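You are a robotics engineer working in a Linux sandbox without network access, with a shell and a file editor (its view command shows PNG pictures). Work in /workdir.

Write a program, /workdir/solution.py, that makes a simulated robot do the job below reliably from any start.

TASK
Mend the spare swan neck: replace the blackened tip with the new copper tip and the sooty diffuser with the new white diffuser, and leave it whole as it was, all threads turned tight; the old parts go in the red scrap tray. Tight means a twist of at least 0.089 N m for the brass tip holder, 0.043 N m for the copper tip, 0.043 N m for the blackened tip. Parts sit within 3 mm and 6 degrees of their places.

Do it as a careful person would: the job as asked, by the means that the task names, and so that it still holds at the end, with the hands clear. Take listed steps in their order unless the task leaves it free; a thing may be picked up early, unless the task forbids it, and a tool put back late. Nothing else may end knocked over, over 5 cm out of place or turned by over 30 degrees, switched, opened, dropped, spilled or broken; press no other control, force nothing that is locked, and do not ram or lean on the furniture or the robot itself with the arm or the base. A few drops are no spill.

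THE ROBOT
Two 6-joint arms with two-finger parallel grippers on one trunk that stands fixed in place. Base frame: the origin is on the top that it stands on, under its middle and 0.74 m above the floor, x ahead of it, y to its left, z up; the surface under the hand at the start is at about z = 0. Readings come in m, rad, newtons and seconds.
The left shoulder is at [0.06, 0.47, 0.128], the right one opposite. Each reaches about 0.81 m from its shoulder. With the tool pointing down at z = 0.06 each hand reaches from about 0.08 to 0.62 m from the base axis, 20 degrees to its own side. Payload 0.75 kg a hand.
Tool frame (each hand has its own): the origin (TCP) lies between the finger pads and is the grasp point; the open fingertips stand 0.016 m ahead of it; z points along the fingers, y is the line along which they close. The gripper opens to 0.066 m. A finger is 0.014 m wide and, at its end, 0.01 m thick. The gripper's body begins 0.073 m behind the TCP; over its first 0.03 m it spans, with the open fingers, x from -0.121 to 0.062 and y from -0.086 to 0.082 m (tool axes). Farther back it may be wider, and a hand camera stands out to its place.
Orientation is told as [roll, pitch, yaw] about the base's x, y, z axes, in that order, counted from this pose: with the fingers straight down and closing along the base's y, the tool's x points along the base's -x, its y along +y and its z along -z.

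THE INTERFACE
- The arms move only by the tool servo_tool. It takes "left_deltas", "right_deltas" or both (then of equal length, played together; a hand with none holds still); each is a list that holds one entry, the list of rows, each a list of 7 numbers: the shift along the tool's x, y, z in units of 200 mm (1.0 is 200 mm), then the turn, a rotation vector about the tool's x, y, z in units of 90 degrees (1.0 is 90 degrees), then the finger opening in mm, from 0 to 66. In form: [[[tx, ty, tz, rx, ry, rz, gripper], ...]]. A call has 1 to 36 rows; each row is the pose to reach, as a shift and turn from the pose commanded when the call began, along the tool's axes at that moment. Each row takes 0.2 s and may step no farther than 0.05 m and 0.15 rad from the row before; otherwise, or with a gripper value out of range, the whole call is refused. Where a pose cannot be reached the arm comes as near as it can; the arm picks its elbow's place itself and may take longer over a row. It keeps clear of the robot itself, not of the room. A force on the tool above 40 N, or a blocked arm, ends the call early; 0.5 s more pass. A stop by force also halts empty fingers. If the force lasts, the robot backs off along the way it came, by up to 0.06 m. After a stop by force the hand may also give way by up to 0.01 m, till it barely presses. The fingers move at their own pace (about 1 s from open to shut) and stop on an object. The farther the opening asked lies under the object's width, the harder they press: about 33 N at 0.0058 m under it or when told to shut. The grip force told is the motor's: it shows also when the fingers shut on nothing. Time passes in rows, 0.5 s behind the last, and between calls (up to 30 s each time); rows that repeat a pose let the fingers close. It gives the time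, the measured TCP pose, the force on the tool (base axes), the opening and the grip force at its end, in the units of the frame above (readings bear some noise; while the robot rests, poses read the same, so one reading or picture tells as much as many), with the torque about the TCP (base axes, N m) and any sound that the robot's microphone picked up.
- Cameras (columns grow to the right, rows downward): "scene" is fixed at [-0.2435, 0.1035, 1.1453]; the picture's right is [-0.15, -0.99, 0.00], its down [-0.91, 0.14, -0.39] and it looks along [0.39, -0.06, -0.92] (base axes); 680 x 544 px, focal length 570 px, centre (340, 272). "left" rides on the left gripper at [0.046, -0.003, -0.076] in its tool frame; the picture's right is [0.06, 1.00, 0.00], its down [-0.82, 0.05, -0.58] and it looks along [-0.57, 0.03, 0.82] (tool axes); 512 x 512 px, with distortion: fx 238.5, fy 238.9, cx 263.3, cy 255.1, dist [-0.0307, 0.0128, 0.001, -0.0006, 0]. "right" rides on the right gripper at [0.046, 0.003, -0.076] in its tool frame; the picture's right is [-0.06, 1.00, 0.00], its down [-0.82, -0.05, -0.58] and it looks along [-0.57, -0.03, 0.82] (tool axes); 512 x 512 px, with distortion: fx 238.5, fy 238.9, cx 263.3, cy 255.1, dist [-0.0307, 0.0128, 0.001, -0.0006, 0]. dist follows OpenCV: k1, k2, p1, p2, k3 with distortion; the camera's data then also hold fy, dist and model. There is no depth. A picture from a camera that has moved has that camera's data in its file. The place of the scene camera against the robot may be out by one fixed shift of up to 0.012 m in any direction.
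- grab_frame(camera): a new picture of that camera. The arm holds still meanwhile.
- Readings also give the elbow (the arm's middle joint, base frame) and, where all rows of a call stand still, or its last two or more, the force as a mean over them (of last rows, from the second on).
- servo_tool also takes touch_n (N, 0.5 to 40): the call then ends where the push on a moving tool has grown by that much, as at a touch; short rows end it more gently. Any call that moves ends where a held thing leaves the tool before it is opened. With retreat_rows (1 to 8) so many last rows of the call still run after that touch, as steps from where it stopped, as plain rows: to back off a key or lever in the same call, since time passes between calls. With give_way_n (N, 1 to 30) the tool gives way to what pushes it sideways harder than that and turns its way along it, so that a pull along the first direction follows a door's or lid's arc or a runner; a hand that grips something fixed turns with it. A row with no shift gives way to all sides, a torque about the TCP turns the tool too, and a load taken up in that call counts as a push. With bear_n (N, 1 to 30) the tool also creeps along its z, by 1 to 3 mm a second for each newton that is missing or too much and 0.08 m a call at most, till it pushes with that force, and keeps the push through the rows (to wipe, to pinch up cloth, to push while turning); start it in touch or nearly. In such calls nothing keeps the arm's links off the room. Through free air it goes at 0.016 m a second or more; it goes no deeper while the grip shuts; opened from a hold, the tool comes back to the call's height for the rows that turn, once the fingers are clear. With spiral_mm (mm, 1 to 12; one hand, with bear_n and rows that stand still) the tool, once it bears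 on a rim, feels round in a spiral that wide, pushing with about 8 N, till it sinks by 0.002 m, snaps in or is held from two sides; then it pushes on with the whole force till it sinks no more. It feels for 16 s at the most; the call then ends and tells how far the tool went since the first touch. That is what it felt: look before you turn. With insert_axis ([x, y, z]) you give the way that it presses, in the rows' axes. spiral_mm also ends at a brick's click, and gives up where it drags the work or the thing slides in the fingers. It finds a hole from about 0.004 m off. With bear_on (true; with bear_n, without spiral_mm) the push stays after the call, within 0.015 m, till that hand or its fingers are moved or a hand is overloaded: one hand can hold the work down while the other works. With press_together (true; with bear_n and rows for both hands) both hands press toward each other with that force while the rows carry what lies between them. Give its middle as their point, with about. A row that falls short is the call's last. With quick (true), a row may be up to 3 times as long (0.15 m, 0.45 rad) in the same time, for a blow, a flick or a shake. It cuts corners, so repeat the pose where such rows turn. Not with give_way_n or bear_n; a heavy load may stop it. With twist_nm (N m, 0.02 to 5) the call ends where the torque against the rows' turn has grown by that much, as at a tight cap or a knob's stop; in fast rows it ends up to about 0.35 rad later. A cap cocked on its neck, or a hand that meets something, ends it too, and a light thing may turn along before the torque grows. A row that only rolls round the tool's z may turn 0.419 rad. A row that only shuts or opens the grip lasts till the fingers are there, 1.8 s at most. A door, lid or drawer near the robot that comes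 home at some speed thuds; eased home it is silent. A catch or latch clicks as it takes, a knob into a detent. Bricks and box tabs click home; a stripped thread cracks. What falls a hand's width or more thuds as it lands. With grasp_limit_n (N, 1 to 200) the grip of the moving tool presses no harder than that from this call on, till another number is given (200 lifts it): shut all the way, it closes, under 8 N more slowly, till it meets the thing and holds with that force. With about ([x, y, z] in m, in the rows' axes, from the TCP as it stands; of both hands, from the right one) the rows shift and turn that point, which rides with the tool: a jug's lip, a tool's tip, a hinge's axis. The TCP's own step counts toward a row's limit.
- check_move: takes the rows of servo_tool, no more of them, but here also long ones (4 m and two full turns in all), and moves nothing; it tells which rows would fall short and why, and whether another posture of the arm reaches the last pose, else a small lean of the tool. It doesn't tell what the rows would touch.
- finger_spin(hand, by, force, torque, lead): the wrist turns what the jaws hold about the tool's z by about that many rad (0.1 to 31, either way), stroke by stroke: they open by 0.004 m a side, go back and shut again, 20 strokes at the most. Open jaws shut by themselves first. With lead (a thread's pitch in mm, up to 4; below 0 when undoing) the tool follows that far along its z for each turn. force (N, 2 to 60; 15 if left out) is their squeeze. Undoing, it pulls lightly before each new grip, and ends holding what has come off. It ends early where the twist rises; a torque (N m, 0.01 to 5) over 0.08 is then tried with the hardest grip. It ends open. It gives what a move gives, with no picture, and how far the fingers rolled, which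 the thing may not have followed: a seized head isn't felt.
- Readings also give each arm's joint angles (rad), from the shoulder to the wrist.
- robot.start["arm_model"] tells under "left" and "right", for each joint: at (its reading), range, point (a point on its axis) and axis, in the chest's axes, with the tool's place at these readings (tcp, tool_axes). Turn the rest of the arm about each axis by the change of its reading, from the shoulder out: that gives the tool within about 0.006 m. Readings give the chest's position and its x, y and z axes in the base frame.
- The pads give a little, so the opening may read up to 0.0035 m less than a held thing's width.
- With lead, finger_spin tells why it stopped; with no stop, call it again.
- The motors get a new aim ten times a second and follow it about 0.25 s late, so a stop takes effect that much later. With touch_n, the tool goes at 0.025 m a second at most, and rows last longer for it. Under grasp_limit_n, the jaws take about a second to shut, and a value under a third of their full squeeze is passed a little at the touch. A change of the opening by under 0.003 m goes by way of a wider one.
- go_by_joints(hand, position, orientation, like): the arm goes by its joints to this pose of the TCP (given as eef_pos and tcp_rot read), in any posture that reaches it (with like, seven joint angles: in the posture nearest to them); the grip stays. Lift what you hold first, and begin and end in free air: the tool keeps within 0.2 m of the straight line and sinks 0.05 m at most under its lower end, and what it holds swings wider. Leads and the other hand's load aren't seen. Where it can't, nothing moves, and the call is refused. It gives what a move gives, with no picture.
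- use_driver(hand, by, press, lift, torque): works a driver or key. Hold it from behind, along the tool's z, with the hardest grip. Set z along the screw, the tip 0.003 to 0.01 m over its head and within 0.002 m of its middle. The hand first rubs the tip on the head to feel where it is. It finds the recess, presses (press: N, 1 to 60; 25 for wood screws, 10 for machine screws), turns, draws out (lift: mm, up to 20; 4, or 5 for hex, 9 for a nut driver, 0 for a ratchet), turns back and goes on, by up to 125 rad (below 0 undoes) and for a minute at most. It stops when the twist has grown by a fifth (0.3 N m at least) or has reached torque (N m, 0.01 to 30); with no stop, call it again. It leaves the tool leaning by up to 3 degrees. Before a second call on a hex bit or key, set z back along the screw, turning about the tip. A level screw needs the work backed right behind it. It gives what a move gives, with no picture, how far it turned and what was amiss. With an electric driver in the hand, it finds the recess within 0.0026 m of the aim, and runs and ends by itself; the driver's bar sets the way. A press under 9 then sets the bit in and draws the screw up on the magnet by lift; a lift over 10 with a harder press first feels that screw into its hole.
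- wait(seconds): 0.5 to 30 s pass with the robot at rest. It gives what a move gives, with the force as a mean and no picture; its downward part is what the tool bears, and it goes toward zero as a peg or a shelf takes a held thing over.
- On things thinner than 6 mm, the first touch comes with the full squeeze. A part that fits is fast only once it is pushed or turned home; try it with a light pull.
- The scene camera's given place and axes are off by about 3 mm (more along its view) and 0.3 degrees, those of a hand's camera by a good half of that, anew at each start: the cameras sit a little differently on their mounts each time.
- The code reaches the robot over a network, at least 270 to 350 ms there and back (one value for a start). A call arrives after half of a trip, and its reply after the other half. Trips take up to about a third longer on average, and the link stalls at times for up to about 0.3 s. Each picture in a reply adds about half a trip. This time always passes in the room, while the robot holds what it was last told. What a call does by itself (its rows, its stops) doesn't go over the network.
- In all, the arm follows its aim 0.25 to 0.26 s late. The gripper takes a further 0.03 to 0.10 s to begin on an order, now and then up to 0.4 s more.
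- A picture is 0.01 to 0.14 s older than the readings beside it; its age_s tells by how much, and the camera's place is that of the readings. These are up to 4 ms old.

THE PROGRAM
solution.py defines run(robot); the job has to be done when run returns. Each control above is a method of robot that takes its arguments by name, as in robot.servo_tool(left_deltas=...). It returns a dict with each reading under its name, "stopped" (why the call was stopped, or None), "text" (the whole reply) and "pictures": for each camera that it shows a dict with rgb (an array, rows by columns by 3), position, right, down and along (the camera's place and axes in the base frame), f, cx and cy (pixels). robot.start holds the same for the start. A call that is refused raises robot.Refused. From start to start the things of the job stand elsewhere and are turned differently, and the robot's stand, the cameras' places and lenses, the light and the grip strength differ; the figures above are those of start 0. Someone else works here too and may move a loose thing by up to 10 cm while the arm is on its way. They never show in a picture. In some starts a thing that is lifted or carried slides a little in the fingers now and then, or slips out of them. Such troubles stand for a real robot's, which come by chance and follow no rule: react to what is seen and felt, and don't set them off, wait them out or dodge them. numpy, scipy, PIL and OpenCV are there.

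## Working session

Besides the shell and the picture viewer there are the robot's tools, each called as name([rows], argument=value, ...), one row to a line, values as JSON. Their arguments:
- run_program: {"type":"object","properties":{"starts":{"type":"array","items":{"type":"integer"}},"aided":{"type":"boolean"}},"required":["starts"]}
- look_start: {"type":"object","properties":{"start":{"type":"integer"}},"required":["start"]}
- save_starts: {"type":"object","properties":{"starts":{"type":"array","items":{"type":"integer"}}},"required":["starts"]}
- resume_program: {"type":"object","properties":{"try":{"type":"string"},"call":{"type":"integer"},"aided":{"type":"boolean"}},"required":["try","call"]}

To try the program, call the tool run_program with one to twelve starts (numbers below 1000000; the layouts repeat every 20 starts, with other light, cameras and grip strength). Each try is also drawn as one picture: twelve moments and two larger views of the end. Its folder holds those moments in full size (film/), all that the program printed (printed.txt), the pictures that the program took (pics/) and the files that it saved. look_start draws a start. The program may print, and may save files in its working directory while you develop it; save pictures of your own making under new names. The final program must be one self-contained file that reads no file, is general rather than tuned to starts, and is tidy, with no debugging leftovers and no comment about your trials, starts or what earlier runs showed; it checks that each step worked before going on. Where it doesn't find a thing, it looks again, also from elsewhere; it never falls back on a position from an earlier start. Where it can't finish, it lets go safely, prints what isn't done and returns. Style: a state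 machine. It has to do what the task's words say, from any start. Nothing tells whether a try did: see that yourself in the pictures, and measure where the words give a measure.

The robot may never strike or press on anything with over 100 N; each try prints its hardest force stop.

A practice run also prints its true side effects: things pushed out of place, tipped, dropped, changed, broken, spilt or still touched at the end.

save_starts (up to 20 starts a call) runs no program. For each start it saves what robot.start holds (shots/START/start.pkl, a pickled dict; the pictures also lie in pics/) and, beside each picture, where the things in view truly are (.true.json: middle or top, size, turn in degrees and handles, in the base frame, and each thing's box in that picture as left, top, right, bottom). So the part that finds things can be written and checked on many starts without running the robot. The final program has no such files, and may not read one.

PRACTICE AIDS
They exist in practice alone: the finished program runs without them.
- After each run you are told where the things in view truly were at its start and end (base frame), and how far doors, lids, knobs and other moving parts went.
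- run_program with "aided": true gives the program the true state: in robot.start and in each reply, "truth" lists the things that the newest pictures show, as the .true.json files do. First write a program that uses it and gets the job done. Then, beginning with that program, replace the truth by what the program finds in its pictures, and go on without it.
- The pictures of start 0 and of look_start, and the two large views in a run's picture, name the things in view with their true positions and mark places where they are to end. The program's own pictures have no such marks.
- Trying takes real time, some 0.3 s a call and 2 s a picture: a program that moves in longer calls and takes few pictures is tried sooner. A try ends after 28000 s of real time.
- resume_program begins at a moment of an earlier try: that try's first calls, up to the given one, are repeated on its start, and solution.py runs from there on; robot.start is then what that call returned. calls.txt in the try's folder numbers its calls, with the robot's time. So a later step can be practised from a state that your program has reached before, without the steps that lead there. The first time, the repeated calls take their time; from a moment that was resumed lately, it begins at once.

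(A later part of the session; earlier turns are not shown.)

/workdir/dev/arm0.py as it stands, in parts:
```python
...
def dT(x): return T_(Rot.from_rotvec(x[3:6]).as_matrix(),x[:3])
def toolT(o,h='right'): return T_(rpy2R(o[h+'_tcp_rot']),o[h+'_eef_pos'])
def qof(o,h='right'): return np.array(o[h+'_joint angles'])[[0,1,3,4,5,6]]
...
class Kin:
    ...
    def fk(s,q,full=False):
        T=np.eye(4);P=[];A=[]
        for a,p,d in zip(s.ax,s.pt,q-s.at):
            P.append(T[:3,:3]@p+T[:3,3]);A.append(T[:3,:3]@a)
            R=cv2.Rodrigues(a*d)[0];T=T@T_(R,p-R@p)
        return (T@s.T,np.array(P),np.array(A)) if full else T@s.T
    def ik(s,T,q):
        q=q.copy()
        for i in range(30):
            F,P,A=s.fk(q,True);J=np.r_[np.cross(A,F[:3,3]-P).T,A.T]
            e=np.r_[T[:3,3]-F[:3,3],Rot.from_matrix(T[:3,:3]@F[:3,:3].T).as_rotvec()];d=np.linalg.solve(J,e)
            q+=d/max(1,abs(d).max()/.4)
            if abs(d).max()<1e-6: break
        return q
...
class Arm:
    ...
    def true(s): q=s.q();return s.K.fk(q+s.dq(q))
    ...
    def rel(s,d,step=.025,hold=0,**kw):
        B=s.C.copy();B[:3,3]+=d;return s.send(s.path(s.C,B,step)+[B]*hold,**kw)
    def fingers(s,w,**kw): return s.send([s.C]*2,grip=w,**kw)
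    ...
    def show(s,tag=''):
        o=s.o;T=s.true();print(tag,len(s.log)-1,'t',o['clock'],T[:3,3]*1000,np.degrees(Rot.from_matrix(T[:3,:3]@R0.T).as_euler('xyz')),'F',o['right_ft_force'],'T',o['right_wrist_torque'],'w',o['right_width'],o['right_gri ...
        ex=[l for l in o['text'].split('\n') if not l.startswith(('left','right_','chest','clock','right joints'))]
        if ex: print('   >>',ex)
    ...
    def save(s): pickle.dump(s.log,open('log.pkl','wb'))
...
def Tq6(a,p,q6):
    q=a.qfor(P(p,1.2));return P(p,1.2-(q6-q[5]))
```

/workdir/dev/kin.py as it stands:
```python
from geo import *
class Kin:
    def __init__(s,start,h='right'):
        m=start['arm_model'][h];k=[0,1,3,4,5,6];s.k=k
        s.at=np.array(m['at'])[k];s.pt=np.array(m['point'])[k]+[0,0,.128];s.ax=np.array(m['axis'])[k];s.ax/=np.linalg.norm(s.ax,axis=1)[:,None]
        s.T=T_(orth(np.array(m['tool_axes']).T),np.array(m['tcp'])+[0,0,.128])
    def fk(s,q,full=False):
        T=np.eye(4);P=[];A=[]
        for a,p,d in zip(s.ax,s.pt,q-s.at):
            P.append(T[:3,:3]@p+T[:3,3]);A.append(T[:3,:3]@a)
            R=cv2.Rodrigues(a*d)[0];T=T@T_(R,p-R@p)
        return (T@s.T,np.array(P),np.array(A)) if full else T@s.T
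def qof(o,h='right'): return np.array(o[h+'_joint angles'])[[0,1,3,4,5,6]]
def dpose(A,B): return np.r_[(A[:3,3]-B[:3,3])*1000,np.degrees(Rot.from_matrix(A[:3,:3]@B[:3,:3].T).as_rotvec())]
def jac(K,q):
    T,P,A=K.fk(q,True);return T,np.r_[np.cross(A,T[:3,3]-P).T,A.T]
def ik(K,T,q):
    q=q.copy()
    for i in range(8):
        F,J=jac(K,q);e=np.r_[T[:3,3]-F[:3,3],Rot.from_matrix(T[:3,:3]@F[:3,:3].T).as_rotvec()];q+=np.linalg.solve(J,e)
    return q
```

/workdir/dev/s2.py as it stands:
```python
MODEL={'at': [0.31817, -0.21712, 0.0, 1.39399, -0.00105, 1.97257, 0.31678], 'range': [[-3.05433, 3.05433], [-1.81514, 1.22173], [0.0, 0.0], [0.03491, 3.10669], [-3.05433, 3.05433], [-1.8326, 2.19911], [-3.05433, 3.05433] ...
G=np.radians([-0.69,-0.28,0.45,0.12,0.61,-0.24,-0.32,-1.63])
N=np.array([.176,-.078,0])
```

```bash
cd /workdir; cat dev/fit.py; echo -----; cat dev/t3.py; echo -----; cat dev/t6.py; echo ------; cat dev/t8.py; cat dev/mont.py
```

```text
from geo import *
PLATE=(np.array([-.095,-.055,0]),np.array([.055,.055,.015]))
BOARD=(np.array([-.06,-.04,0]),np.array([.06,.04,.02]))
def blue_mask(rgb):
    f=cv2.GaussianBlur(rgb.astype(np.float32),(0,0),0.8)+4
    s=f.sum(2); 
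    wb=np.median((f/s[...,None])[s>np.percentile(s,60)],0)*3
    f=f/wb
    return (f[...,2]>1.3*f[...,0])&(f[...,2]>1.13*f[...,1])&(f[...,2]>35)
def wood_mask(rgb):
    f=cv2.GaussianBlur(rgb.astype(np.float32),(0,0),0.8)+4
    s=f.sum(2); 
    wb=np.median((f/s[...,None])[s>np.percentile(s,60)],0)*3
    f=f/wb
    return (f[...,0]>1.3*f[...,2])&(f[...,1]>1.15*f[...,2])&(f[...,1]>.7*f[...,0])&(f[...,0]>25)
def sil_edges(box,c):
    lo,hi=box;E=[]
    for a in range(3):
        b,d=[k for k in range(3) if k!=a]
        for sb in (0,1):
            for sd in (0,1):
                fb=(c[b]>hi[b]) if sb else (c[b]<lo[b]);fd=(c[d]>hi[d]) if sd else (c[d]<lo[d])
                if fb!=fd:
                    A=lo.copy();A[b]=box[sb][b];A[d]=box[sd][d];B=A.copy();B[a]=hi[a];E.append((A,B))
    return E
def sil_samples(p,T,box,gap=3):
    X=[];D=[]
    for A,B in sil_edges(box,T[:3,3]):
        u=proj(p,T,[A,B]);n=int(min(200,np.linalg.norm(u[0]-u[1])/gap))
        if n<3: continue
        t=(np.arange(1,n-1)+.5)/n
        X.append(A+t[:,None]*(B-A));D.append(np.tile((B-A)/np.linalg.norm(B-A),(len(t),1)))
    X=np.vstack(X);D=np.vstack(D)
    u=proj(p,T,X);t=proj(p,T,X+1e-4*D)-u;n=t[:,::-1]*[1,-1];n/=np.linalg.norm(n,axis=1)[:,None]
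    c=proj(p,T,(box[0]+box[1])/2)
    n*=np.sign(((u-c)*n).sum(1))[:,None]
    return X,u,n
def samp(img,uv):
    uv=uv.astype(np.float32)
    return cv2.remap(img,uv[...,0],uv[...,1],cv2.INTER_LINEAR,borderMode=cv2.BORDER_REPLICATE)
def coarse(p,T,box,mask):
    n,lab,st,cen=cv2.connectedComponentsWithStats(mask.astype(np.uint8))
    C=np.array([[box[i][0],box[j][1],box[k][2]] for i in(0,1) for j in(0,1) for k in(0,1)])
    hull=cv2.convexHull(proj(p,T,C).astype(np.float32));m=np.zeros(mask.shape,np.uint8);cv2.fillConvexPoly(m,hull.astype(np.int32),1)
    ov=np.bincount(lab[m>0],minlength=n);ov[0]=0
    k=ov.argmax();M=lab==k
    pts=np.vstack([c[:,0] for c in cv2.findContours(M.astype(np.uint8),cv2.RETR_EXTERNAL,cv2.CHAIN_APPROX_NONE)[0]]).astype(np.float32)
    h=cv2.convexHull(pts)
    pts=np.array([q for q in pts[::2] if cv2.pointPolygonTest(h,(float(q[0]),float(q[1])),True)<1.5 and 1<q.min() and q.max()<510])
    def res(x):
        h=cv2.convexHull(proj(p,T@dT(x),C).astype(np.float32),returnPoints=False)[:,0]
        u=proj(p,T@dT(x),C)[h];e=np.roll(u,-1,0)-u;nn=e[:,::-1]*[1,-1]/np.linalg.norm(e,axis=1)[:,None]
        d=((pts[:,None]-u[None])*nn[None]).sum(2).max(1)
        return np.r_[d,x[:3]/.004,x[3:]/.03]
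    x=least_squares(res,np.zeros(6),loss='soft_l1',x_scale=[.01]*3+[.03]*3).x
    return T@dT(x)
def edge_find(img,u,n,w,mask):
    s=np.arange(-w-4,w+4.01,.5)
    uv=u[:,None]+s[None,:,None]*n[:,None]
    pr=samp(img,uv);mk=samp(mask.astype(np.float32),uv)
    g=pr[...,0] if mask.mean()<0 else pr.mean(2)
    d=np.zeros_like(g);d[:,2:-2]=g[:,4:]-g[:,:-4];d[:,:7]=0;d[:,-7:]=0
    k=d.argmax(1);r=np.arange(len(u))[:,None]
    win=g[r,np.clip(k[:,None]+np.arange(-6,7),0,len(s)-1)]
    ins=mk[r,np.clip(k[:,None]+np.arange(-7,-3),0,len(s)-1)].mean(1);out=mk[r,np.clip(k[:,None]+np.arange(4,8),0,len(s)-1)].mean(1)
    dd=np.maximum(np.diff(win,axis=1),0)**2
    off=(dd*np.arange(-5.5,6)).sum(1)/(dd.sum(1)+1e-9)*.5+s[k]
    ok=(ins>.7)&(out<.3)&(d.max(1)>12)&(u.min(1)>6)&(u.max(1)<505)
    return off,ok
def refine(p,T,box,mask,ws=(4,2,2)):
    img=p['rgb'].astype(np.float32)
    for w in ws:
        X,u,n=sil_samples(p,T,box,2);off,ok=edge_find(img,u,n,w,mask)
        X,q,n=X[ok],(u+off[:,None]*n)[ok],n[ok]
        f=lambda x:((proj(p,T@dT(x),X)-q)*n).sum(1)
        r=least_squares(lambda x:np.r_[f(x),x[:3]/.1,x[3:]/.5],np.zeros(6),loss='cauchy',f_scale=.25,x_scale=[.01]*3+[.03]*3)
        T=T@dT(r.x)
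    return T,X,q,n,f(r.x)
-----
from fit import *
import sys
np.set_printoptions(precision=4,suppress=True,linewidth=200)
def tr_(log,n): return [t for t in log[0][2]['truth'] if t['name']==n][0]
def blob(p,T,X,r,search=6):
    g=p['rgb'].astype(np.float32).mean(2);u=proj(p,T,X)[0];rp=r*p['f']/np.linalg.norm(X-T[:3,3])
    if u.min()<20 or u.max()>490: return None
    dog=cv2.GaussianBlur(g,(0,0),rp*1.3)-cv2.GaussianBlur(g,(0,0),rp*.6)
    x,y=np.round(u).astype(int);w=dog[y-search:y+search+1,x-search:x+search+1];j,i=np.unravel_index(w.argmax(),w.shape)
    c=np.array([x-search+i,y-search+j],float)
    yy,xx=np.mgrid[:512,:512]
    for it in range(3):
        d=np.hypot(xx-c[0],yy-c[1]);ring=(d>rp*1.3+.7)&(d<rp*1.3+1.8);bg=np.median(g[ring]);fg=g[d<rp*.5+.3].mean()
        if bg<fg*1.5 or np.percentile(g[ring],15)<(bg+fg)/2: return None
        wt=np.clip((bg*.8+fg*.2-g)/(bg-fg)/.6,0,1)*(d<rp*1.3+.7);c=np.array([(wt*xx).sum(),(wt*yy).sum()])/wt.sum()
    return c
V=[]
for run in ('004_start0','004_start2'):
    log=pickle.load(open(f'../runs/{run}/log.pkl','rb'))
    s=tr_(log,'nickel gas shroud');H=T_(Rz(np.radians(s['yaw'])),s['centre'][:2]+[0])
    s=tr_(log,'spares board');B=T_(Rz(np.radians(s['yaw'])),s['centre'][:2]+[0])
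    for i,p,o,tr in pics(log)[1:]:
        v=dict(run=run,i=i,p=p,o=o,H=H,B=B)
        try:
            T0=np.linalg.inv(H)@camT(p);m=blue_mask(p['rgb'])
            T=coarse(p,T0,PLATE,m);T,X,q,n,r=refine(p,T,PLATE,m)
        except Exception as e: print(i,'fail');continue
        if len(r)<90: continue
        v['T']=T;v['plate']=(X,q,n)
        v['scr']=[blob(p,T,np.array([-.0617,sg*.014,.0532]),.0035) for sg in(1,-1)]
        try:
            m=wood_mask(p['rgb']);Tb=np.linalg.inv(B)@H@T;Tb=coarse(p,Tb,BOARD,m);Tb,X,q,n,r2=refine(p,Tb,BOARD,m)
            if len(r2)>60: v['board']=(X,q,n)
        except Exception as e: r2=[0]
        print(run,i,len(r),np.median(abs(r)).round(2),len(r2),np.median(np.abs(r2)).round(2),[None if c is None else onz(p,T,c,.068)[0,:2] for c in v['scr']])
        V.append(v)
pickle.dump(V,open('V.pkl','wb'))
-----
from fit import *
from t4 import solve
np.set_printoptions(precision=5,suppress=True,linewidth=200)
V=pickle.load(open('V2.pkl','rb'))
ims=[]
for v in V:
    p=v['p'];T=v['T'];f=p['rgb'].astype(np.float32);u=proj(p,T,[0,0,.19])[0];v['tip']=None
    if u.max()>480 or u.min()<30: continue
    rp=.003*238/np.linalg.norm(T[:3,3]-[0,0,.194])
    red=np.clip(f[...,0]-f[...,1],0,30)*(f[...,0]<130)*(f[...,1]-f[...,2]<12)
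    s=cv2.GaussianBlur(red,(0,0),rp*.7);x,y=np.round(u).astype(int);w=s[y-16:y+17,x-16:x+17];j,i=np.unravel_index(w.argmax(),w.shape)
    if w.max()<9 or w.max()>25: continue
    x+=i-16;y+=j-16
    g=f[...,0];d=cv2.GaussianBlur(g,(0,0),1.8)-cv2.GaussianBlur(g,(0,0),.8);w=d[y-2:y+3,x-2:x+3];j,i=np.unravel_index(w.argmax(),w.shape)
    if min(i,j)==0 or max(i,j)==4 or w.max()<3: continue
    x+=i-2;y+=j-2
    c=np.array([x+.5*(d[y,x-1]-d[y,x+1])/(d[y,x-1]-2*d[y,x]+d[y,x+1]),y+.5*(d[y-1,x]-d[y+1,x])/(d[y-1,x]-2*d[y,x]+d[y+1,x])])
    v['tip']=c
V=[v for v in V if v['tip'] is not None];print(len(V))
pickle.dump(V,open('V3.pkl','wb'))
def mk(free):
  def resv(v,g,x):
    p=dict(v['p']);T=v['T']@dT(x);X,q,n=v['plate']
    if free:
        k=9+4*(v['run'][-1]=='2');p['f']+=g[k]*100;p['fy']+=g[k]*100;p['cx']+=g[k+1]*100;p['cy']+=g[k+2]*100;p['dist']=p['dist']+np.array([g[k+3],0,0,0,0])
    X=(X-[-.02,0,0])*[g[0]/.15,1,g[1]/.015]+[-.02,0,0]
    r=[((proj(p,T,X)-q)*n).sum(1)+g[8]]
    for sg,c in zip((1,-1),v['scr']):
        if c is not None: r.append((proj(p,T,[g[2],sg*g[3],g[4]])[0]-c)*2)
    r.append((proj(p,T,g[5:8])[0]-v['tip'])*2)
    return np.concatenate(r)
  return resv
for free in (0,1):
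    g0=np.array([.15,.015,-.0617,.014,.0532,0,0,.19,0]+[0]*8*free)
    g,xs=solve(mk(free),V,g0,6,c=5)
    for v,x in zip(V,xs): v['T']=v['T']@dT(x)
    g,xs=solve(mk(free),V,g,8)
    print(np.array([mk(free)(v,g,x)[-2:]/2 for v,x in zip(V,xs)]).T.round(1))
------
from fit import *
from kin import *
np.set_printoptions(precision=2,suppress=True,linewidth=200)
V=pickle.load(open('V3.pkl','rb'))
V2=pickle.load(open('V2.pkl','rb'))
tips={(v['run'],v['i']):v['tip'] for v in V}
for run in ('004_start0','004_start2'):
    log=pickle.load(open(f'../runs/{run}/log.pkl','rb'));K=Kin(log[0][2])
    W=[v for v in V2 if v['run']==run]
    print('fk vs read',np.abs([dpose(K.fk(qof(v['o'])),toolT(v['o'])) for v in W]).max(0))
    X=np.linalg.inv(toolT(log[0][2]))@camT(log[0][2]['pictures']['right'])
    def cam(g,v,x=np.zeros(6)):
        q=qof(v['o']);T,P,A=K.fk(q,True)
        tau=np.array([np.cross(P[4]-P[j],[0,0,-1])@A[j] if j in(1,2) else 0 for j in range(6)])
        dq=g[:6]+x+np.r_[0,g[6]*tau[1],g[7]*tau[2],0,0,0]
        return np.linalg.inv(v['H']@T_(Rz(g[8]),[g[9],g[10],0]))@K.fk(q+dq)@np.linalg.inv(T)@camT(v['p'])@dT(g[11:17])
    def resv(g,v,x=np.zeros(6)):
        T=cam(g,v,x);p=v['p'];X,q,n=v['plate'];s=X[:,2]>.01
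        r=[((proj(p,T,X[s]+[-.001,0,.004])-q[s])*n[s]).sum(1)*.3]
        for sg,c in zip((1,-1),v['scr']):
            if c is not None: r.append((proj(p,T,[-.0625,sg*.014,.058])[0]-c))
        if (run,v['i']) in tips: r.append(proj(p,T,[0,0,.194])[0]-tips[run,v['i']])
        return np.concatenate(r)
    pr=np.r_[[.1]*6,.1,.1,.01,.0005,.0005,[.002]*3,[.003]*3]
    r=least_squares(lambda g:np.r_[np.concatenate([resv(g,v) for v in W]),g/pr],np.zeros(17),loss='soft_l1',x_scale=pr);g=r.x
    print(np.degrees(g[:9]),g[9:14]*1000,np.degrees(g[14:]))
    for v in W:
        x=least_squares(lambda x:np.r_[resv(g,v,x),x/.03],np.zeros(6),loss='soft_l1',f_scale=.2).x
        if (run,v['i']) in tips or v['i']>120: print(v['i'],np.abs(resv(g,v)).mean().round(2),np.abs(resv(g,v,x)).mean().round(2),np.degrees(x),dpose(v['H']@cam(g,v,x)@np.linalg.inv(X),v['H']@cam(g,v)@np.linalg.inv(X)))
import sys,glob
from PIL import Image, ImageDraw
def mont(files,out,cols=4,size=None,crop=None):
    ims=[Image.open(f).convert('RGB') for f in files]
    if crop: ims=[i.crop(crop) for i in ims]
    if size: ims=[i.resize((size,int(size*i.height/i.width)),Image.LANCZOS) for i in ims]
    w=max(i.width for i in ims);h=max(i.height for i in ims)
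    rows=(len(ims)+cols-1)//cols
    W=Image.new('RGB',(w*min(cols,len(ims)),h*rows))
    for j,(im,f) in enumerate(zip(ims,files)):
        ImageDraw.Draw(im).text((3,im.height-12),f.split('/')[-1],fill=(255,255,0))
        W.paste(im,(j%cols*w,j//cols*h))
    W.save(out)
if __name__=='__main__':
    import argparse
    a=argparse.ArgumentParser();a.add_argument('f',nargs='+');a.add_argument('-o',default='v/m.png');a.add_argument('-c',type=int,default=4);a.add_argument('-s',type=int);a.add_argument('-k')
    a=a.parse_args()
    mont(a.f,a.o,a.c,a.s,tuple(map(int,a.k.split(','))) if a.k else None)
```

View /workdir/start0/pics/000_scene.png

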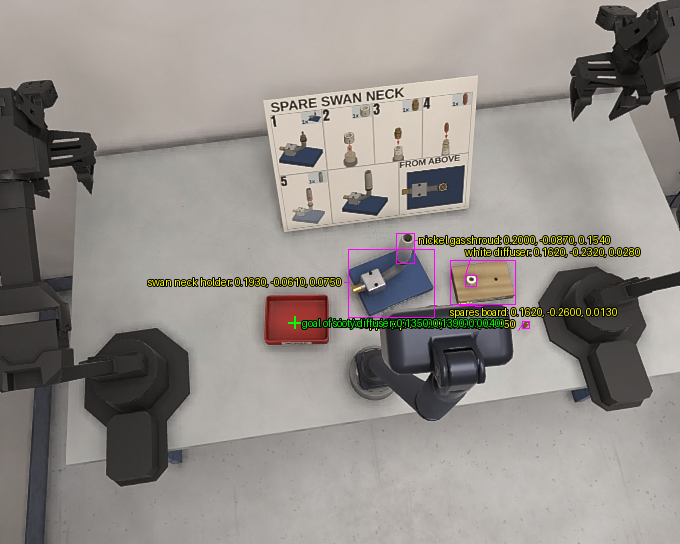

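```bash
cd /workdir; ls runs/004_start0/pics | head -100 | tr '\n' ' '; ls runs/008_start2/pics | tr '\n' ' '; cat shots/0/pics/*scene*.true.json | head -c 5000; cat runs/011_start2/calls.txt | cut -c1-150 | tail -70
```

```text
000_left.json 000_left.png 000_right.json 000_right.png 000_scene.json 000_scene.png 010_right.json 010_right.png 020_right.json 020_right.png 029_right.json 029_right.png 038_right.json 038_right.png 048_right.json 048_right.png 057_right.json 057_right.png 066_right.json 066_right.png 070_right.json 070_right.png 073_right.json 073_right.png 077_right.json 077_right.png 080_right.json 080_right.png 084_right.json 084_right.png 087_right.json 087_right.png 091_right.json 091_right.png 094_right.json 094_right.png 098_right.json 098_right.png 101_right.json 101_right.png 105_right.json 105_right.png 108_right.json 108_right.png 112_right.json 112_right.png 115_right.json 115_right.png 119_right.json 119_right.png 122_right.json 122_right.png 126_right.json 126_right.png 129_right.json 129_right.png 133_right.json 133_right.png 136_right.json 136_right.png 140_right.json 140_right.png 143_right.json 143_right.png 147_right.json 147_right.png 150_right.json 150_right.png 154_right.json 154_right.png 157_right.json 157_right.png 160_right.json 160_right.png 164_right.json 164_right.png 167_right.json 167_right.png 171_right.json 171_right.png 174_right.json 174_right.png 177_right.json 177_right.png 000_left.json 000_left.png 000_right.json 000_right.png 000_scene.json 000_scene.png 010_right.json 010_right.png 012_right.json 012_right.png 022_right.json 022_right.png 024_right.json 024_right.png 028_right.json 028_right.png 031_right.json 031_right.png 034_right.json 034_right.png 039_right.json 039_right.png 043_right.json 043_right.png 046_right.json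 046_right.png 050_right.json 050_right.png {"time_s": 0.0, "things": [{"name": "swan neck holder", "centre": [0.193, -0.061, 0.075], "size": [0.163, 0.11, 0.15], "yaw": -75.0, "tilt": 0, "foot_top_z": [0.0, 0.15], "box": [348, 249, 434, 317]}, {"name": "white diffuser", "centre": [0.162, -0.232, 0.028], "size": [0.02, 0.02, 0.016], "yaw": -92.0, "tilt": 0, "foot_top_z": [0.02, 0.036], "box": [465, 275, 476, 286]}, {"name": "copper tip", "centre": [0.055, -0.324, 0.015], "size": [0.01, 0.01, 0.03], "yaw": 25.0, "tilt": 0, "foot_top_z": [0.0, 0.03], "box": [522, 321, 529, 328]}, {"name": "nickel gas shroud", "centre": [0.2, -0.087, 0.154], "size": [0.028, 0.028, 0.084], "yaw": -75.0, "tilt": 0, "foot_top_z": [0.112, 0.196], "box": [396, 233, 414, 263]}, {"name": "red scrap tray", "top": [0.135, 0.139, 0.004], "size": [0.12, 0.09], "yaw": -98.0}, {"name": "spares board", "centre": [0.162, -0.26, 0.013], "size": [0.12, 0.08, 0.026], "yaw": -92.0, "tilt": 0, "foot_top_z": [0.0, 0.026], "box": [450, 260, 515, 304]}]}32 54.0 s servo_tool
33 55.2 s wait
34 55.6 s grab_frame
35 57.5 s servo_tool
36 58.8 s wait
37 59.1 s grab_frame
38 60.9 s servo_tool
39 62.2 s wait
40 62.6 s grab_frame
41 64.2 s wait
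42 65.6 s servo_tool
43 68.2 s servo_tool
44 71.0 s servo_tool
45 73.5 s servo_tool
46 75.1 s servo_tool
47 77.8 s servo_tool
48 80.3 s servo_tool
49 80.6 s grab_frame
50 82.1 s servo_tool
51 83.5 s servo_tool
52 86.3 s servo_tool
53 89.0 s servo_tool
54 91.7 s servo_tool
55 93.1 s servo_tool
56 96.4 s servo_tool
57 96.7 s grab_frame
58 100.2 s servo_tool
59 100.5 s grab_frame
60 103.9 s servo_tool
61 104.3 s grab_frame
62 107.7 s servo_tool
63 108.0 s grab_frame
64 111.5 s servo_tool
65 111.8 s grab_frame
66 115.2 s servo_tool
67 115.6 s grab_frame
68 119.0 s servo_tool
69 119.4 s grab_frame
70 122.8 s servo_tool
71 123.1 s grab_frame
72 126.6 s servo_tool
73 126.9 s grab_frame
74 130.3 s servo_tool
75 130.7 s grab_frame
76 134.2 s servo_tool
77 134.5 s grab_frame
78 138.0 s servo_tool
79 138.4 s grab_frame
80 140.9 s servo_tool
81 142.9 s servo_tool
82 145.6 s servo_tool
83 148.3 s servo_tool
84 149.9 s servo_tool
85 150.3 s grab_frame
86 153.7 s servo_tool
87 154.1 s grab_frame
88 157.6 s servo_tool
89 157.9 s grab_frame
90 161.3 s servo_tool
91 161.7 s grab_frame
92 165.1 s servo_tool
93 165.4 s grab_frame
94 168.9 s servo_tool
95 169.2 s grab_frame
96 172.6 s servo_tool
97 173.0 s grab_frame
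98 176.4 s servo_tool
99 176.8 s grab_frame
100 180.2 s servo_tool
101 180.6 s grab_frame
```

```bash
cd /workdir; python3 dev/mont.py runs/008_start2/pics/0{10,12,22,24,28,31,34,39,43,46,50}_right.png runs/012_start2/pics/$(ls runs/012_start2/pics | grep right.png | tail -5 | head -1) -c 4 -s 400 -o v/m.png; ls runs/012_start2/pics runs/011_start2/pics | grep png | tr '\n' ' '
```

```text
065_right.png 075_right.png 078_right.png 080_right.png 083_right.png 085_right.png 088_right.png 090_right.png 093_right.png 095_right.png 098_right.png 100_right.png 103_right.png 110_right.png 113_right.png 115_right.png 117_right.png 120_right.png 122_right.png 124_right.png 127_right.png 129_right.png 131_right.png 141_right.png 143_right.png 154_right.png 156_right.png 166_right.png 169_right.png 
```

View /workdir/v/m.png

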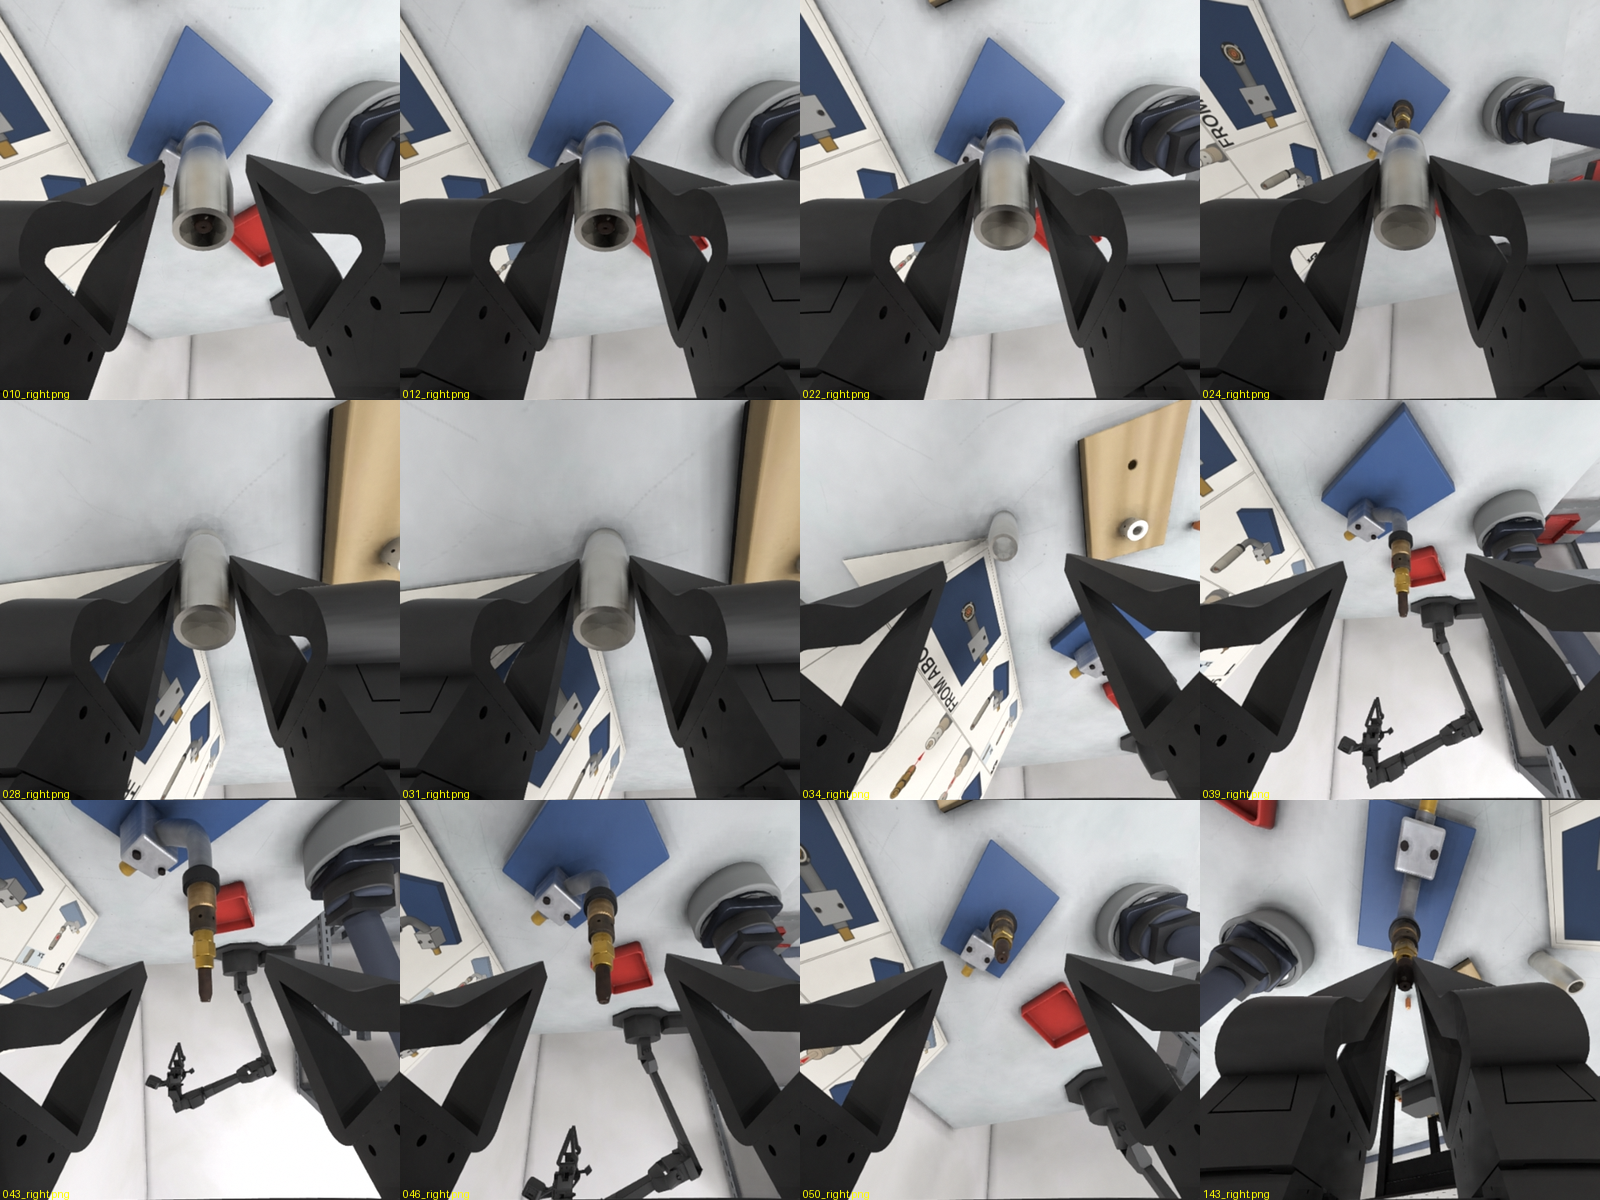

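```bash
cd /workdir; cat dev/arm0.py dev/s2.py - > solution.py <<'EOF'
def run(robot):
    a=Arm(robot,MODEL,G)
    z=.187
    for k in range(9):
        a.fingers(30);a.rollto(2.8,rate=.4)
        a.go(Tq6(a,N+[0,0,z],2.8),n=3,way=(0,0,1));a.fingers(0);a.fingers(0);a.show('grip')
        z0=a.true()[2,3]
        a.roll(-5.6,rate=.3,dz=-.0009);a.show('rolled');a.yw('black','brass');z+=.0009
        z1=a.true()[2,3];a.rel([0,0,.004],step=.001,hold=2);a.show('pull');a.yw('black')
        print('rise',(z1-z0)*1000,(a.true()[2,3]-z1)*1000)
        if a.true()[2,3]-z1>.0025: break
        a.rel([0,0,-.004],step=.004)
    a.save()
EOF
```

```text
(no output)
```

resume_program(try="011_start2", call=101, aided=true)

```text
start 2: the program ran to its end; ended at 302 s after 61 calls; force stops 0; side effects: tn old tip is still touched; picture: runs/013_start2/film.png
truly, at the start (base frame, m): swan neck holder middle [0.197, -0.062, 0.075], turned -143.0 degrees; white diffuser middle [0.168, -0.227, 0.028], turned -92.0 degrees; copper tip middle [0.087, -0.198, 0.015], turned -148.0 degrees; nickel gas shroud middle [0.176, -0.078, 0.154], turned -143.0 degrees; blackened tip middle [0.176, -0.078, 0.179], turned -143.0 degrees; red scrap tray top [0.137, 0.149, 0.004], turned -69.0 degrees; spares board middle [0.167, -0.255, 0.013], turned -92.0 degrees; neck leaflet middle [0.449, -0.071, 0.133], turned -101.0 degrees
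truly, at the end (base frame, m): swan neck holder middle [0.189, -0.062, 0.075], turned -146.0 degrees; white diffuser middle [0.168, -0.227, 0.028], turned -92.0 degrees; brass tip holder middle [0.167, -0.077, 0.157], turned -172.0 degrees; copper tip middle [0.087, -0.198, 0.015], turned -148.0 degrees; nickel gas shroud middle [0.294, -0.268, 0.042], turned -145.0 degrees; blackened tip middle [0.171, -0.079, 0.191], turned -14.0 degrees; sooty diffuser middle [0.167, -0.077, 0.136], turned -146.0 degrees; red scrap tray top [0.137, 0.149, 0.004], turned -69.0 degrees; spares board middle [0.167, -0.255, 0.013], turned -92.0 degrees; neck leaflet middle [0.449, -0.071, 0.133], turned -101.0 degrees; red scrap tray middle [0.137, 0.149, 0.014], turned -69.0 degrees
0.1 -87.2] F [2.1, -0.5, 0.0] T [0.03, -0.02, -0.03] w 0.0083 33.2 None
rolled 20 t 221.2 [177.  -78.4 190.1] [   0.1    0.2 -126.9] F [0.5, 0.0, -12.0] T [0.2, -0.07, -0.02] w 0.0083 32.9 None
  roll -159.4 Tz -0.02 w 0.0083 [] [('brass', [0.176, -0.078, 0.157], -169.0, 0), ('black', [0.176, -0.078, 0.181], 115.0, 0)]
pull 22 t 224.0 [176.5 -79.2 191. ] [   0.2   -0.2 -126.6] F [1.3, -1.0, -19.6] T [0.25, -0.05, 0.01] w 0.0083 32.9 None
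  roll -159.8 Tz 0.01 w 0.0083 [] [('black', [0.175, -0.079, 0.181], 115.0, 0)]
rise 1.7979923349298599 0.9107322159307984
  go [ 0.4 -0.2  0.5 -0.   0.1 -0.3]
grip 31 t 240.4 [176.3 -78.1 189.8] [ -0.2   0.  -87. ] F [0.7, 2.6, -4.2] T [0.05, -0.1, -0.05] w 0.0084 33.0 None
rolled 32 t 245.1 [174.8 -77.  190.9] [  -0.3    0.2 -126.9] F [1.8, 6.1, -1.3] T [-0.14, -0.05, -0.05] w 0.0084 33.3 None
  roll -159.4 Tz -0.05 w 0.0084 [] [('brass', [0.173, -0.077, 0.157], -170.0, 0), ('black', [0.173, -0.077, 0.182], 73.0, 0)]
pull 34 t 248.0 [175.1 -77.5 191.1] [  -0.2    0.1 -126.4] F [1.7, 1.0, -13.6] T [0.18, -0.06, 0.0] w 0.0084 33.1 None
  roll -159.8 Tz 0.0 w 0.0084 [] [('black', [0.173, -0.078, 0.182], 73.0, 0)]
rise 1.0913552523726944 0.2022622000421026
  go [ 0.5  0.5 -0.8 -0.1 -0.  -0.1]
grip 44 t 267.3 [174.2 -77.3 189.9] [ -0.3   0.  -86.6] F [0.0, 2.1, -2.4] T [0.09, -0.15, 0.04] w 0.0084 33.9 None
rolled 45 t 272.0 [174.4 -77.9 191.4] [  -0.3    0.  -126.6] F [-1.5, 3.0, -4.3] T [-0.09, -0.11, -0.02] w 0.0083 33.7 None
  roll -159.7 Tz -0.02 w 0.0083 [] [('brass', [0.172, -0.078, 0.157], -170.0, 0), ('black', [0.172, -0.078, 0.183], 34.0, 0)]
pull 47 t 274.8 [174.6 -78.9 191.4] [  -0.1   -0.3 -126.1] F [-1.0, -0.8, -14.8] T [0.18, -0.13, -0.03] w 0.0084 32.7 None
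  roll -160.1 Tz -0.03 w 0.0084 [] [('black', [0.172, -0.08, 0.183], 35.0, 0)]
rise 1.4835252576506086 0.008572878552853824
  go [-0.1  0.7  0.   0.3 -0.1  0.1]
grip 57 t 294.5 [172.7 -76.9 191. ] [ -0.3   0.4 -86.9] F [-1.4, 1.0, -3.7] T [0.02, -0.14, -0.03] w 0.0084 32.9 None
rolled 58 t 299.2 [174.2 -78.  194.5] [  -0.3    0.3 -126.7] F [0.1, 0.2, -1.3] T [-0.01, 0.02, -0.03] w 0.0083 33.0 None
  roll -159.4 Tz -0.03 w 0.0083 [] [('brass', [0.167, -0.077, 0.157], -172.0, 0), ('black', [0.171, -0.08, 0.187], -12.0, 1)]
pull 60 t 301.8 [174.7 -76.7 199.7] [  -0.3    0.7 -126.3] F [-0.8, -1.0, -2.5] T [0.1, -0.01, 0.0] w 0.0083 33.2 None
  roll -159.8 Tz 0.0 w 0.0083 [] [('black', [0.171, -0.079, 0.191], -14.0, 1)]
rise 3.488465679100161 5.1985219878250835
```

```bash
cd /workdir; cat runs/013_start2/printed.txt | head -20; cat > dev/t10.py <<'EOF'
import sys
exec(open('/workdir/dev/arm0.py').read());exec(open('/workdir/dev/s2.py').read())
log=pickle.load(open(f'/workdir/runs/{sys.argv[1]}/log.pkl','rb'))
K=Kin(MODEL);C=None
np.set_printoptions(precision=2,suppress=True,linewidth=200)
for i,(n,kw,o) in enumerate(log):
    if 'right_eef_pos' not in o: continue
    if C is None: C=toolT(o)
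    if n=='servo_tool':
        r=np.array(kw['right_deltas'][0][-1]);C=C@dT(np.r_[r[:3]*.2,r[3:6]*np.pi/2])
    q=K.ik(toolT(o),qof(o));qc=K.ik(C,q);T,Pt,A=K.fk(q,True);J=np.r_[np.cross(A,T[:3,3]-Pt).T,A.T]
    tau=J.T@np.r_[o['right_ft_force'],o['right_wrist_torque']]
    print(i,len(kw.get('right_deltas',[[]])[0]),o['right_width'],'q',(q*1000).round(1),'e',((q-qc)*1000).round(1),'tau',tau)
EOF
python3 dev/t10.py 013_start2
```

```text
  go [ 0.4 -0.2  0.1 -0.   0.1 -0.1]
grip 7 t 192.4 [176.8 -78.1 187.6] [ -0.2   0.1 -87. ] F [2.3, 3.4, -4.4] T [0.02, -0.09, 0.0] w 0.0083 32.8 None
rolled 8 t 197.1 [177.3 -78.2 188.6] [   0.1    0.1 -126.9] F [2.1, 3.5, -5.4] T [-0.02, -0.16, 0.02] w 0.0083 33.1 None
  roll -159.6 Tz 0.02 w 0.0083 [] [('brass', [0.176, -0.078, 0.157], -169.0, 0), ('black', [0.176, -0.078, 0.18], 160.0, 0)]
pull 10 t 199.9 [177.3 -78.2 188.6] [  -0.1    0.1 -126.2] F [2.1, 3.1, -10.4] T [0.18, -0.11, -0.01] w 0.0083 32.5 None
  roll -160.2 Tz -0.01 w 0.0083 [] [('black', [0.176, -0.078, 0.18], 160.0, 0)]
rise 0.9978122151839686 -0.0009971265490793524
  go [-0.  -0.3 -0.5  0.  -0.2  0.1]
grip 19 t 216.5 [176.8 -78.2 188.3] [  0.2   0.1 -87.2] F [2.1, -0.5, 0.0] T [0.03, -0.02, -0.03] w 0.0083 33.2 None
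rolled 20 t 221.2 [177.  -78.4 190.1] [   0.1    0.2 -126.9] F [0.5, 0.0, -12.0] T [0.2, -0.07, -0.02] w 0.0083 32.9 None
  roll -159.4 Tz -0.02 w 0.0083 [] [('brass', [0.176, -0.078, 0.157], -169.0, 0), ('black', [0.176, -0.078, 0.181], 115.0, 0)]
pull 22 t 224.0 [176.5 -79.2 191. ] [   0.2   -0.2 -126.6] F [1.3, -1.0, -19.6] T [0.25, -0.05, 0.01] w 0.0083 32.9 None
  roll -159.8 Tz 0.01 w 0.0083 [] [('black', [0.175, -0.079, 0.181], 115.0, 0)]
rise 1.7979923349298599 0.9107322159307984
  go [ 0.4 -0.2  0.5 -0.   0.1 -0.3]
grip 31 t 240.4 [176.3 -78.1 189.8] [ -0.2   0.  -87. ] F [0.7, 2.6, -4.2] T [0.05, -0.1, -0.05] w 0.0084 33.0 None
rolled 32 t 245.1 [174.8 -77.  190.9] [  -0.3    0.2 -126.9] F [1.8, 6.1, -1.3] T [-0.14, -0.05, -0.05] w 0.0084 33.3 None
  roll -159.4 Tz -0.05 w 0.0084 [] [('brass', [0.173, -0.077, 0.157], -170.0, 0), ('black', [0.173, -0.077, 0.182], 73.0, 0)]
pull 34 t 248.0 [175.1 -77.5 191.1] [  -0.2    0.1 -126.4] F [1.7, 1.0, -13.6] T [0.18, -0.06, 0.0] w 0.0084 33.1 None
  roll -159.8 Tz 0.0 w 0.0084 [] [('black', [0.173, -0.078, 0.182], 73.0, 0)]
0 0 0.0084 q [1294.6  184.  1478.3   -3.8 1484.1 -350. ] e [ 0. -0.  0.  0. -0.  0.] tau [-0.48 -1.46 -0.46 -0.27  0.4   0.04]
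1 2 0.0305 q [1296.6  184.3 1478.9   -3.8 1483.2 -351.9] e [ 2.1  0.3  0.6 -0.  -0.9 -1.9] tau [-0.17 -0.55 -0.62 -0.08 -0.08  0.02]
2 8 0.0305 q [1297.8  183.5 1480.7   -1.1 1480.5 2787. ] e [  3.7  -0.1   1.9   2.2  -2.  -13.5] tau [-0.54 -0.46 -0.14 -0.27  0.2  -0.01]
3 1 0.0305 q [1295.8  184.6 1482.4    1.6 1476.4 2802.8] e [  4.6   6.   -5.    5.5   4.1 -10.3] tau [ 0.45 -0.5  -0.53  0.22 -0.06  0.02]
4 9 0.0305 q [1293.2  199.4 1506.    -7.7 1458.1 2801.3] e [ 3.  26.9 11.8 -0.4 -8.1 -8.6] tau [-0.01  0.57  0.38 -0.02 -0.1   0.01]
5 9 0.0305 q [1293.5  178.5 1488.8   -0.9 1471.  2800.7] e [ 1.6 26.8 11.4  0.4 -7.4 -7.5] tau [ 0.03  0.71  0.4  -0.01 -0.19 -0.04]
6 2 0.0083 q [1291.4  178.2 1487.6    1.7 1471.3 2800.3] e [-0.5 26.5 10.1  3.  -7.  -7.8] tau [-0.54  2.39  1.   -0.36 -0.6  -0.  ]
7 2 0.0083 q [1291.4  178.2 1487.6    1.7 1471.3 2800.3] e [-0.5 26.5 10.1  3.  -7.  -7.8] tau [-0.53  1.99  0.38 -0.34 -0.82 -0.  ]
8 19 0.0083 q [ 1292.7   177.7  1484.9    -3.9  1474.3 -2785. ] e [ 0.6 26.5  9.8 -2.  -6.9  6.6] tau [-0.41  2.42  0.7  -0.37 -0.81 -0.02]
10 7 0.0083 q [ 1291.8   177.2  1485.6    -1.9  1473.4 -2798.2] e [ -0.3  26.7  23.   -0.  -20.9  -6.5] tau [-0.49  4.28  2.11 -0.28 -0.9   0.01]
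12 2 0.0083 q [ 1292.2   177.5  1485.2    -2.9  1473.8 -2797.6] e [ 0.1 26.2 10.2 -1.  -7.4 -5.9] tau [-0.67  1.36 -0.51 -0.4  -1.1   0.  ]
13 2 0.0305 q [ 1293.5   175.9  1485.1    -0.   1474.5 -2796.6] e [ 1.4 24.6 10.   1.9 -6.7 -4.9] tau [ 0.23  0.15  0.03  0.07 -0.14 -0.04]
14 14 0.0305 q [1294.6  172.7 1480.7    1.6 1478.3 2782.5] e [  2.6  21.4   5.9   3.   -3.  -21.6] tau [ 0.05  0.79  0.44 -0.04 -0.03 -0.02]
15 1 0.0305 q [1294.4  172.2 1486.5    2.4 1470.2 2808.3] e [  2.2  15.3   5.8   7.1  -6.  -12.9] tau [-0.05  0.4  -0.69 -0.07 -0.65 -0.07]
16 9 0.0305 q [1293.4  188.5 1493.2   -6.3 1471.7 2799.1] e [  0.7  25.5  12.4   2.6  -7.5 -13.3] tau [ 0.13  0.4   0.11  0.05 -0.13 -0.01]
17 9 0.0305 q [1296.7  176.6 1490.5   -5.6 1469.6 2800.3] e [  2.4  23.8  16.3  -1.3 -11.1 -12.6] tau [ 0.12  0.86  0.44  0.01 -0.17 -0.04]
18 2 0.0083 q [1294.7  176.8 1488.1   -5.3 1470.8 2807.3] e [ 0.5 24.1 13.9 -1.  -9.9 -5.6] tau [-0.65 -0.36 -0.56 -0.31 -0.27  0.01]
19 2 0.0083 q [1294.7  176.7 1487.2   -5.3 1471.8 2807.3] e [ 0.5 24.  13.  -1.  -8.9 -5.6] tau [-0.92 -0.03 -0.06 -0.44 -0.05  0.03]
20 19 0.0083 q [ 1293.6   175.1  1483.5    -4.6  1476.4 -2784.1] e [-0.8 22.8 11.7  0.3 -7.1  2.9] tau [-0.22  4.73  3.36 -0.1  -0.22  0.02]
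22 7 0.0083 q [ 1294.4   176.9  1478.     -4.9  1487.7 -2788.3] e [ 0.  25.2 18.7 -0.1 -8.9 -1.3] tau [-0.62  7.75  5.74 -0.27 -0.14 -0.01]
24 1 0.0083 q [ 1294.    177.7  1475.8    -4.2  1490.9 -2788.7] e [-0.4 25.4  4.   0.6  7.4 -1.8] tau [-0.91  2.31  1.58 -0.4  -0.02 -0.02]
25 2 0.0304 q [ 1298.7   178.2  1474.5    -5.   1486.7 -2788.9] e [ 4.4 25.9  2.7 -0.2  3.2 -2. ] tau [-0.12  0.04 -0.47 -0.06 -0.31 -0.  ]
26 14 0.0304 q [1298.2  175.3 1475.9   -1.3 1479.6 2791.4] e [  3.9  22.8   4.3   3.   -4.  -10.5] tau [-0.09  0.25 -0.4  -0.05 -0.47 -0.01]
27 1 0.0304 q [1294.6  175.  1479.3    0.8 1479.4 2794.7] e [  3.7  19.8  -0.4   5.6  -0.8 -15.4] tau [ 0.28  0.02 -1.05  0.11 -0.68 -0.02]
28 9 0.0304 q [1292.9  185.  1496.7   -7.5 1469.2 2802.7] e [  1.6  26.8  12.4  -0.1  -7.7 -12.2] tau [ 0.06  0.97  0.43  0.01 -0.28  0.  ]
29 9 0.0304 q [1293.5  177.8 1482.4   -0.9 1478.1 2802.7] e [ 0.2 26.6 10.9  0.8 -5.8 -9.1] tau [-0.05  0.48  0.14 -0.05 -0.26  0.  ]
30 2 0.0084 q [1292.9  178.3 1480.     1.  1480.6 2801.9] e [-0.4 27.1  8.5  2.7 -3.2 -9.9] tau [-0.38  1.75  0.25 -0.29 -0.79  0.01]
31 2 0.0084 q [1292.9  178.3 1480.     1.  1480.6 2801.9] e [-0.4 27.1  8.5  2.7 -3.2 -9.9] tau [-0.03  1.81  0.57 -0.07 -0.61  0.05]
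32 19 0.0084 q [ 1297.    175.9  1479.7     1.   1477.3 -2781.2] e [ 3.6 25.1 10.6  3.3 -9.4  6.8] tau [-0.09  1.04 -0.92 -0.1  -1.15  0.05]
34 7 0.0084 q [ 1296.5   176.3  1478.5    -0.1  1480.7 -2789.6] e [  3.1  26.   22.    2.1 -19.1  -1.6] tau [-0.56  5.49  3.57 -0.28 -0.46  0.  ]
36 2 0.0084 q [ 1297.    177.1  1478.6    -2.1  1485.8 -2789.9] e [ 3.6 26.3  9.6  0.1 -0.9 -1.9] tau [-0.35  1.    0.8  -0.25 -0.02 -0.03]
37 2 0.0306 q [ 1298.7   176.3  1478.5    -2.8  1484.9 -2789.1] e [ 5.3 25.5  9.4 -0.6 -1.8 -1.1] tau [-0.    0.2   0.03  0.   -0.02 -0.02]
38 14 0.0306 q [1296.3  173.6 1476.2    1.6 1482.  2780.3] e [  3.   22.6   7.4   3.3  -4.8 -20.5] tau [ 0.18  0.31 -0.1   0.12 -0.31 -0.01]
39 1 0.0306 q [1295.9  174.6 1473.8   -1.5 1482.3 2810.1] e [  4.1  19.4  -0.1   3.6  -1.5 -10. ] tau [-0.2   0.12 -0.24 -0.06 -0.28 -0.01]
40 9 0.0306 q [1288.6  187.1 1491.2   -0.6 1477.2 2800.8] e [-2.2 28.7  9.8  4.8 -3.4 -8.7] tau [-0.1   0.64  0.24 -0.08 -0.28  0.01]
41 9 0.0306 q [1299.   172.8 1484.7   -6.5 1475.7 2799.7] e [ 1.9 23.7 13.3  0.  -6.7 -8.6] tau [-0.3   0.49  0.15 -0.17 -0.19  0.  ]
42 9 0.0306 q [1294.5  181.4 1478.9   -2.5 1479.7 2800.8] e [ 1.5 27.3 10.9 -0.7 -6.1 -7.3] tau [ 0.09  0.49  0.22 -0.   -0.22 -0.01]
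43 2 0.0084 q [1296.9  179.7 1477.8    3.8 1482.5 2798.7] e [ 3.9 25.7  9.8  5.6 -3.3 -9.5] tau [ 0.45  0.69 -0.23  0.13 -0.61 -0.02]
44 2 0.0084 q [1296.9  179.7 1477.8    3.8 1482.5 2798.7] e [ 3.9 25.7  9.8  5.6 -3.3 -9.5] tau [ 0.27  0.98  0.13 -0.01 -0.53 -0.04]
45 19 0.0083 q [ 1296.3   174.2  1480.4     3.1  1480.8 -2787.1] e [ 3.2 20.6 14.8  5.4 -7.8  4.6] tau [ 0.91  1.97  0.79  0.32 -0.43  0.02]
47 7 0.0084 q [ 1296.5   176.1  1477.8     0.5  1488.9 -2795.7] e [  3.3  23.1  24.7   2.8 -12.8  -4. ] tau [ 0.28  5.8   4.45  0.07 -0.    0.03]
49 2 0.0084 q [ 1296.3   176.7  1477.2     0.8  1489.8 -2795.9] e [ 3.1 23.2 11.6  3.1  1.2 -4.2] tau [ 0.15  0.14  1.02 -0.03  0.67  0.01]
50 2 0.0309 q [ 1297.2   176.6  1474.7    -0.2  1489.6 -2794.9] e [ 4.  23.   9.2  2.1  1.  -3.2] tau [ 0.03  0.23 -0.37  0.   -0.35 -0.01]
51 14 0.0309 q [1296.5  174.2 1474.     3.5 1484.2 2782.3] e [  3.5  20.4   8.7   5.3  -4.4 -19.9] tau [ 0.01  0.38 -0.35 -0.01 -0.42 -0.03]
52 1 0.0309 q [1296.6  174.7 1473.7   -1.2 1481.4 2808.8] e [  5.2  17.6   3.8   5.9  -5.  -10.6] tau [ 0.1  -0.02 -0.6   0.09 -0.4  -0.01]
53 9 0.0309 q [1290.7  183.6 1490.9   -7.5 1476.3 2799.5] e [  1.   23.6  16.2   0.2 -10.6 -10.6] tau [ 0.06  0.68  0.34 -0.03 -0.15 -0.04]
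54 9 0.0309 q [1295.4  183.6 1471.1    0.9 1490.6 2798.5] e [  1.6  29.8   8.6   2.8  -1.9 -11.7] tau [-0.22  0.6   0.25 -0.12 -0.21 -0.01]
55 9 0.0309 q [1295.8  176.  1480.5   -2.  1476.  2799.1] e [  2.5  28.3  10.6   2.5  -7.9 -12.2] tau [-0.25  0.75  0.5  -0.12 -0.12  0.  ]
56 2 0.0084 q [1299.1  175.  1480.6    7.1 1478.1 2805.6] e [ 5.8 27.3 10.6 11.6 -5.8 -5.7] tau [ 0.54  1.22  0.22  0.18 -0.56  0.03]
57 2 0.0084 q [1300.1  174.6 1481.2    5.2 1477.3 2806.7] e [ 6.8 26.8 11.2  9.7 -6.6 -4.6] tau [ 0.63  1.5   0.92  0.19 -0.17  0.03]
58 19 0.0083 q [ 1298.    169.9  1475.9     0.4  1485.2 -2783.1] e [ 4.6 22.5  8.4  5.5 -1.5  5.4] tau [-0.05  0.56  0.36  0.01 -0.03  0.03]
60 6 0.0083 q [ 1298.4   168.7  1460.2    -1.1  1495.2 -2788.6] e [ 5.  21.9  5.3  4.  -4.7 -0.1] tau [0.21 0.85 0.91 0.12 0.15 0.  ]
```

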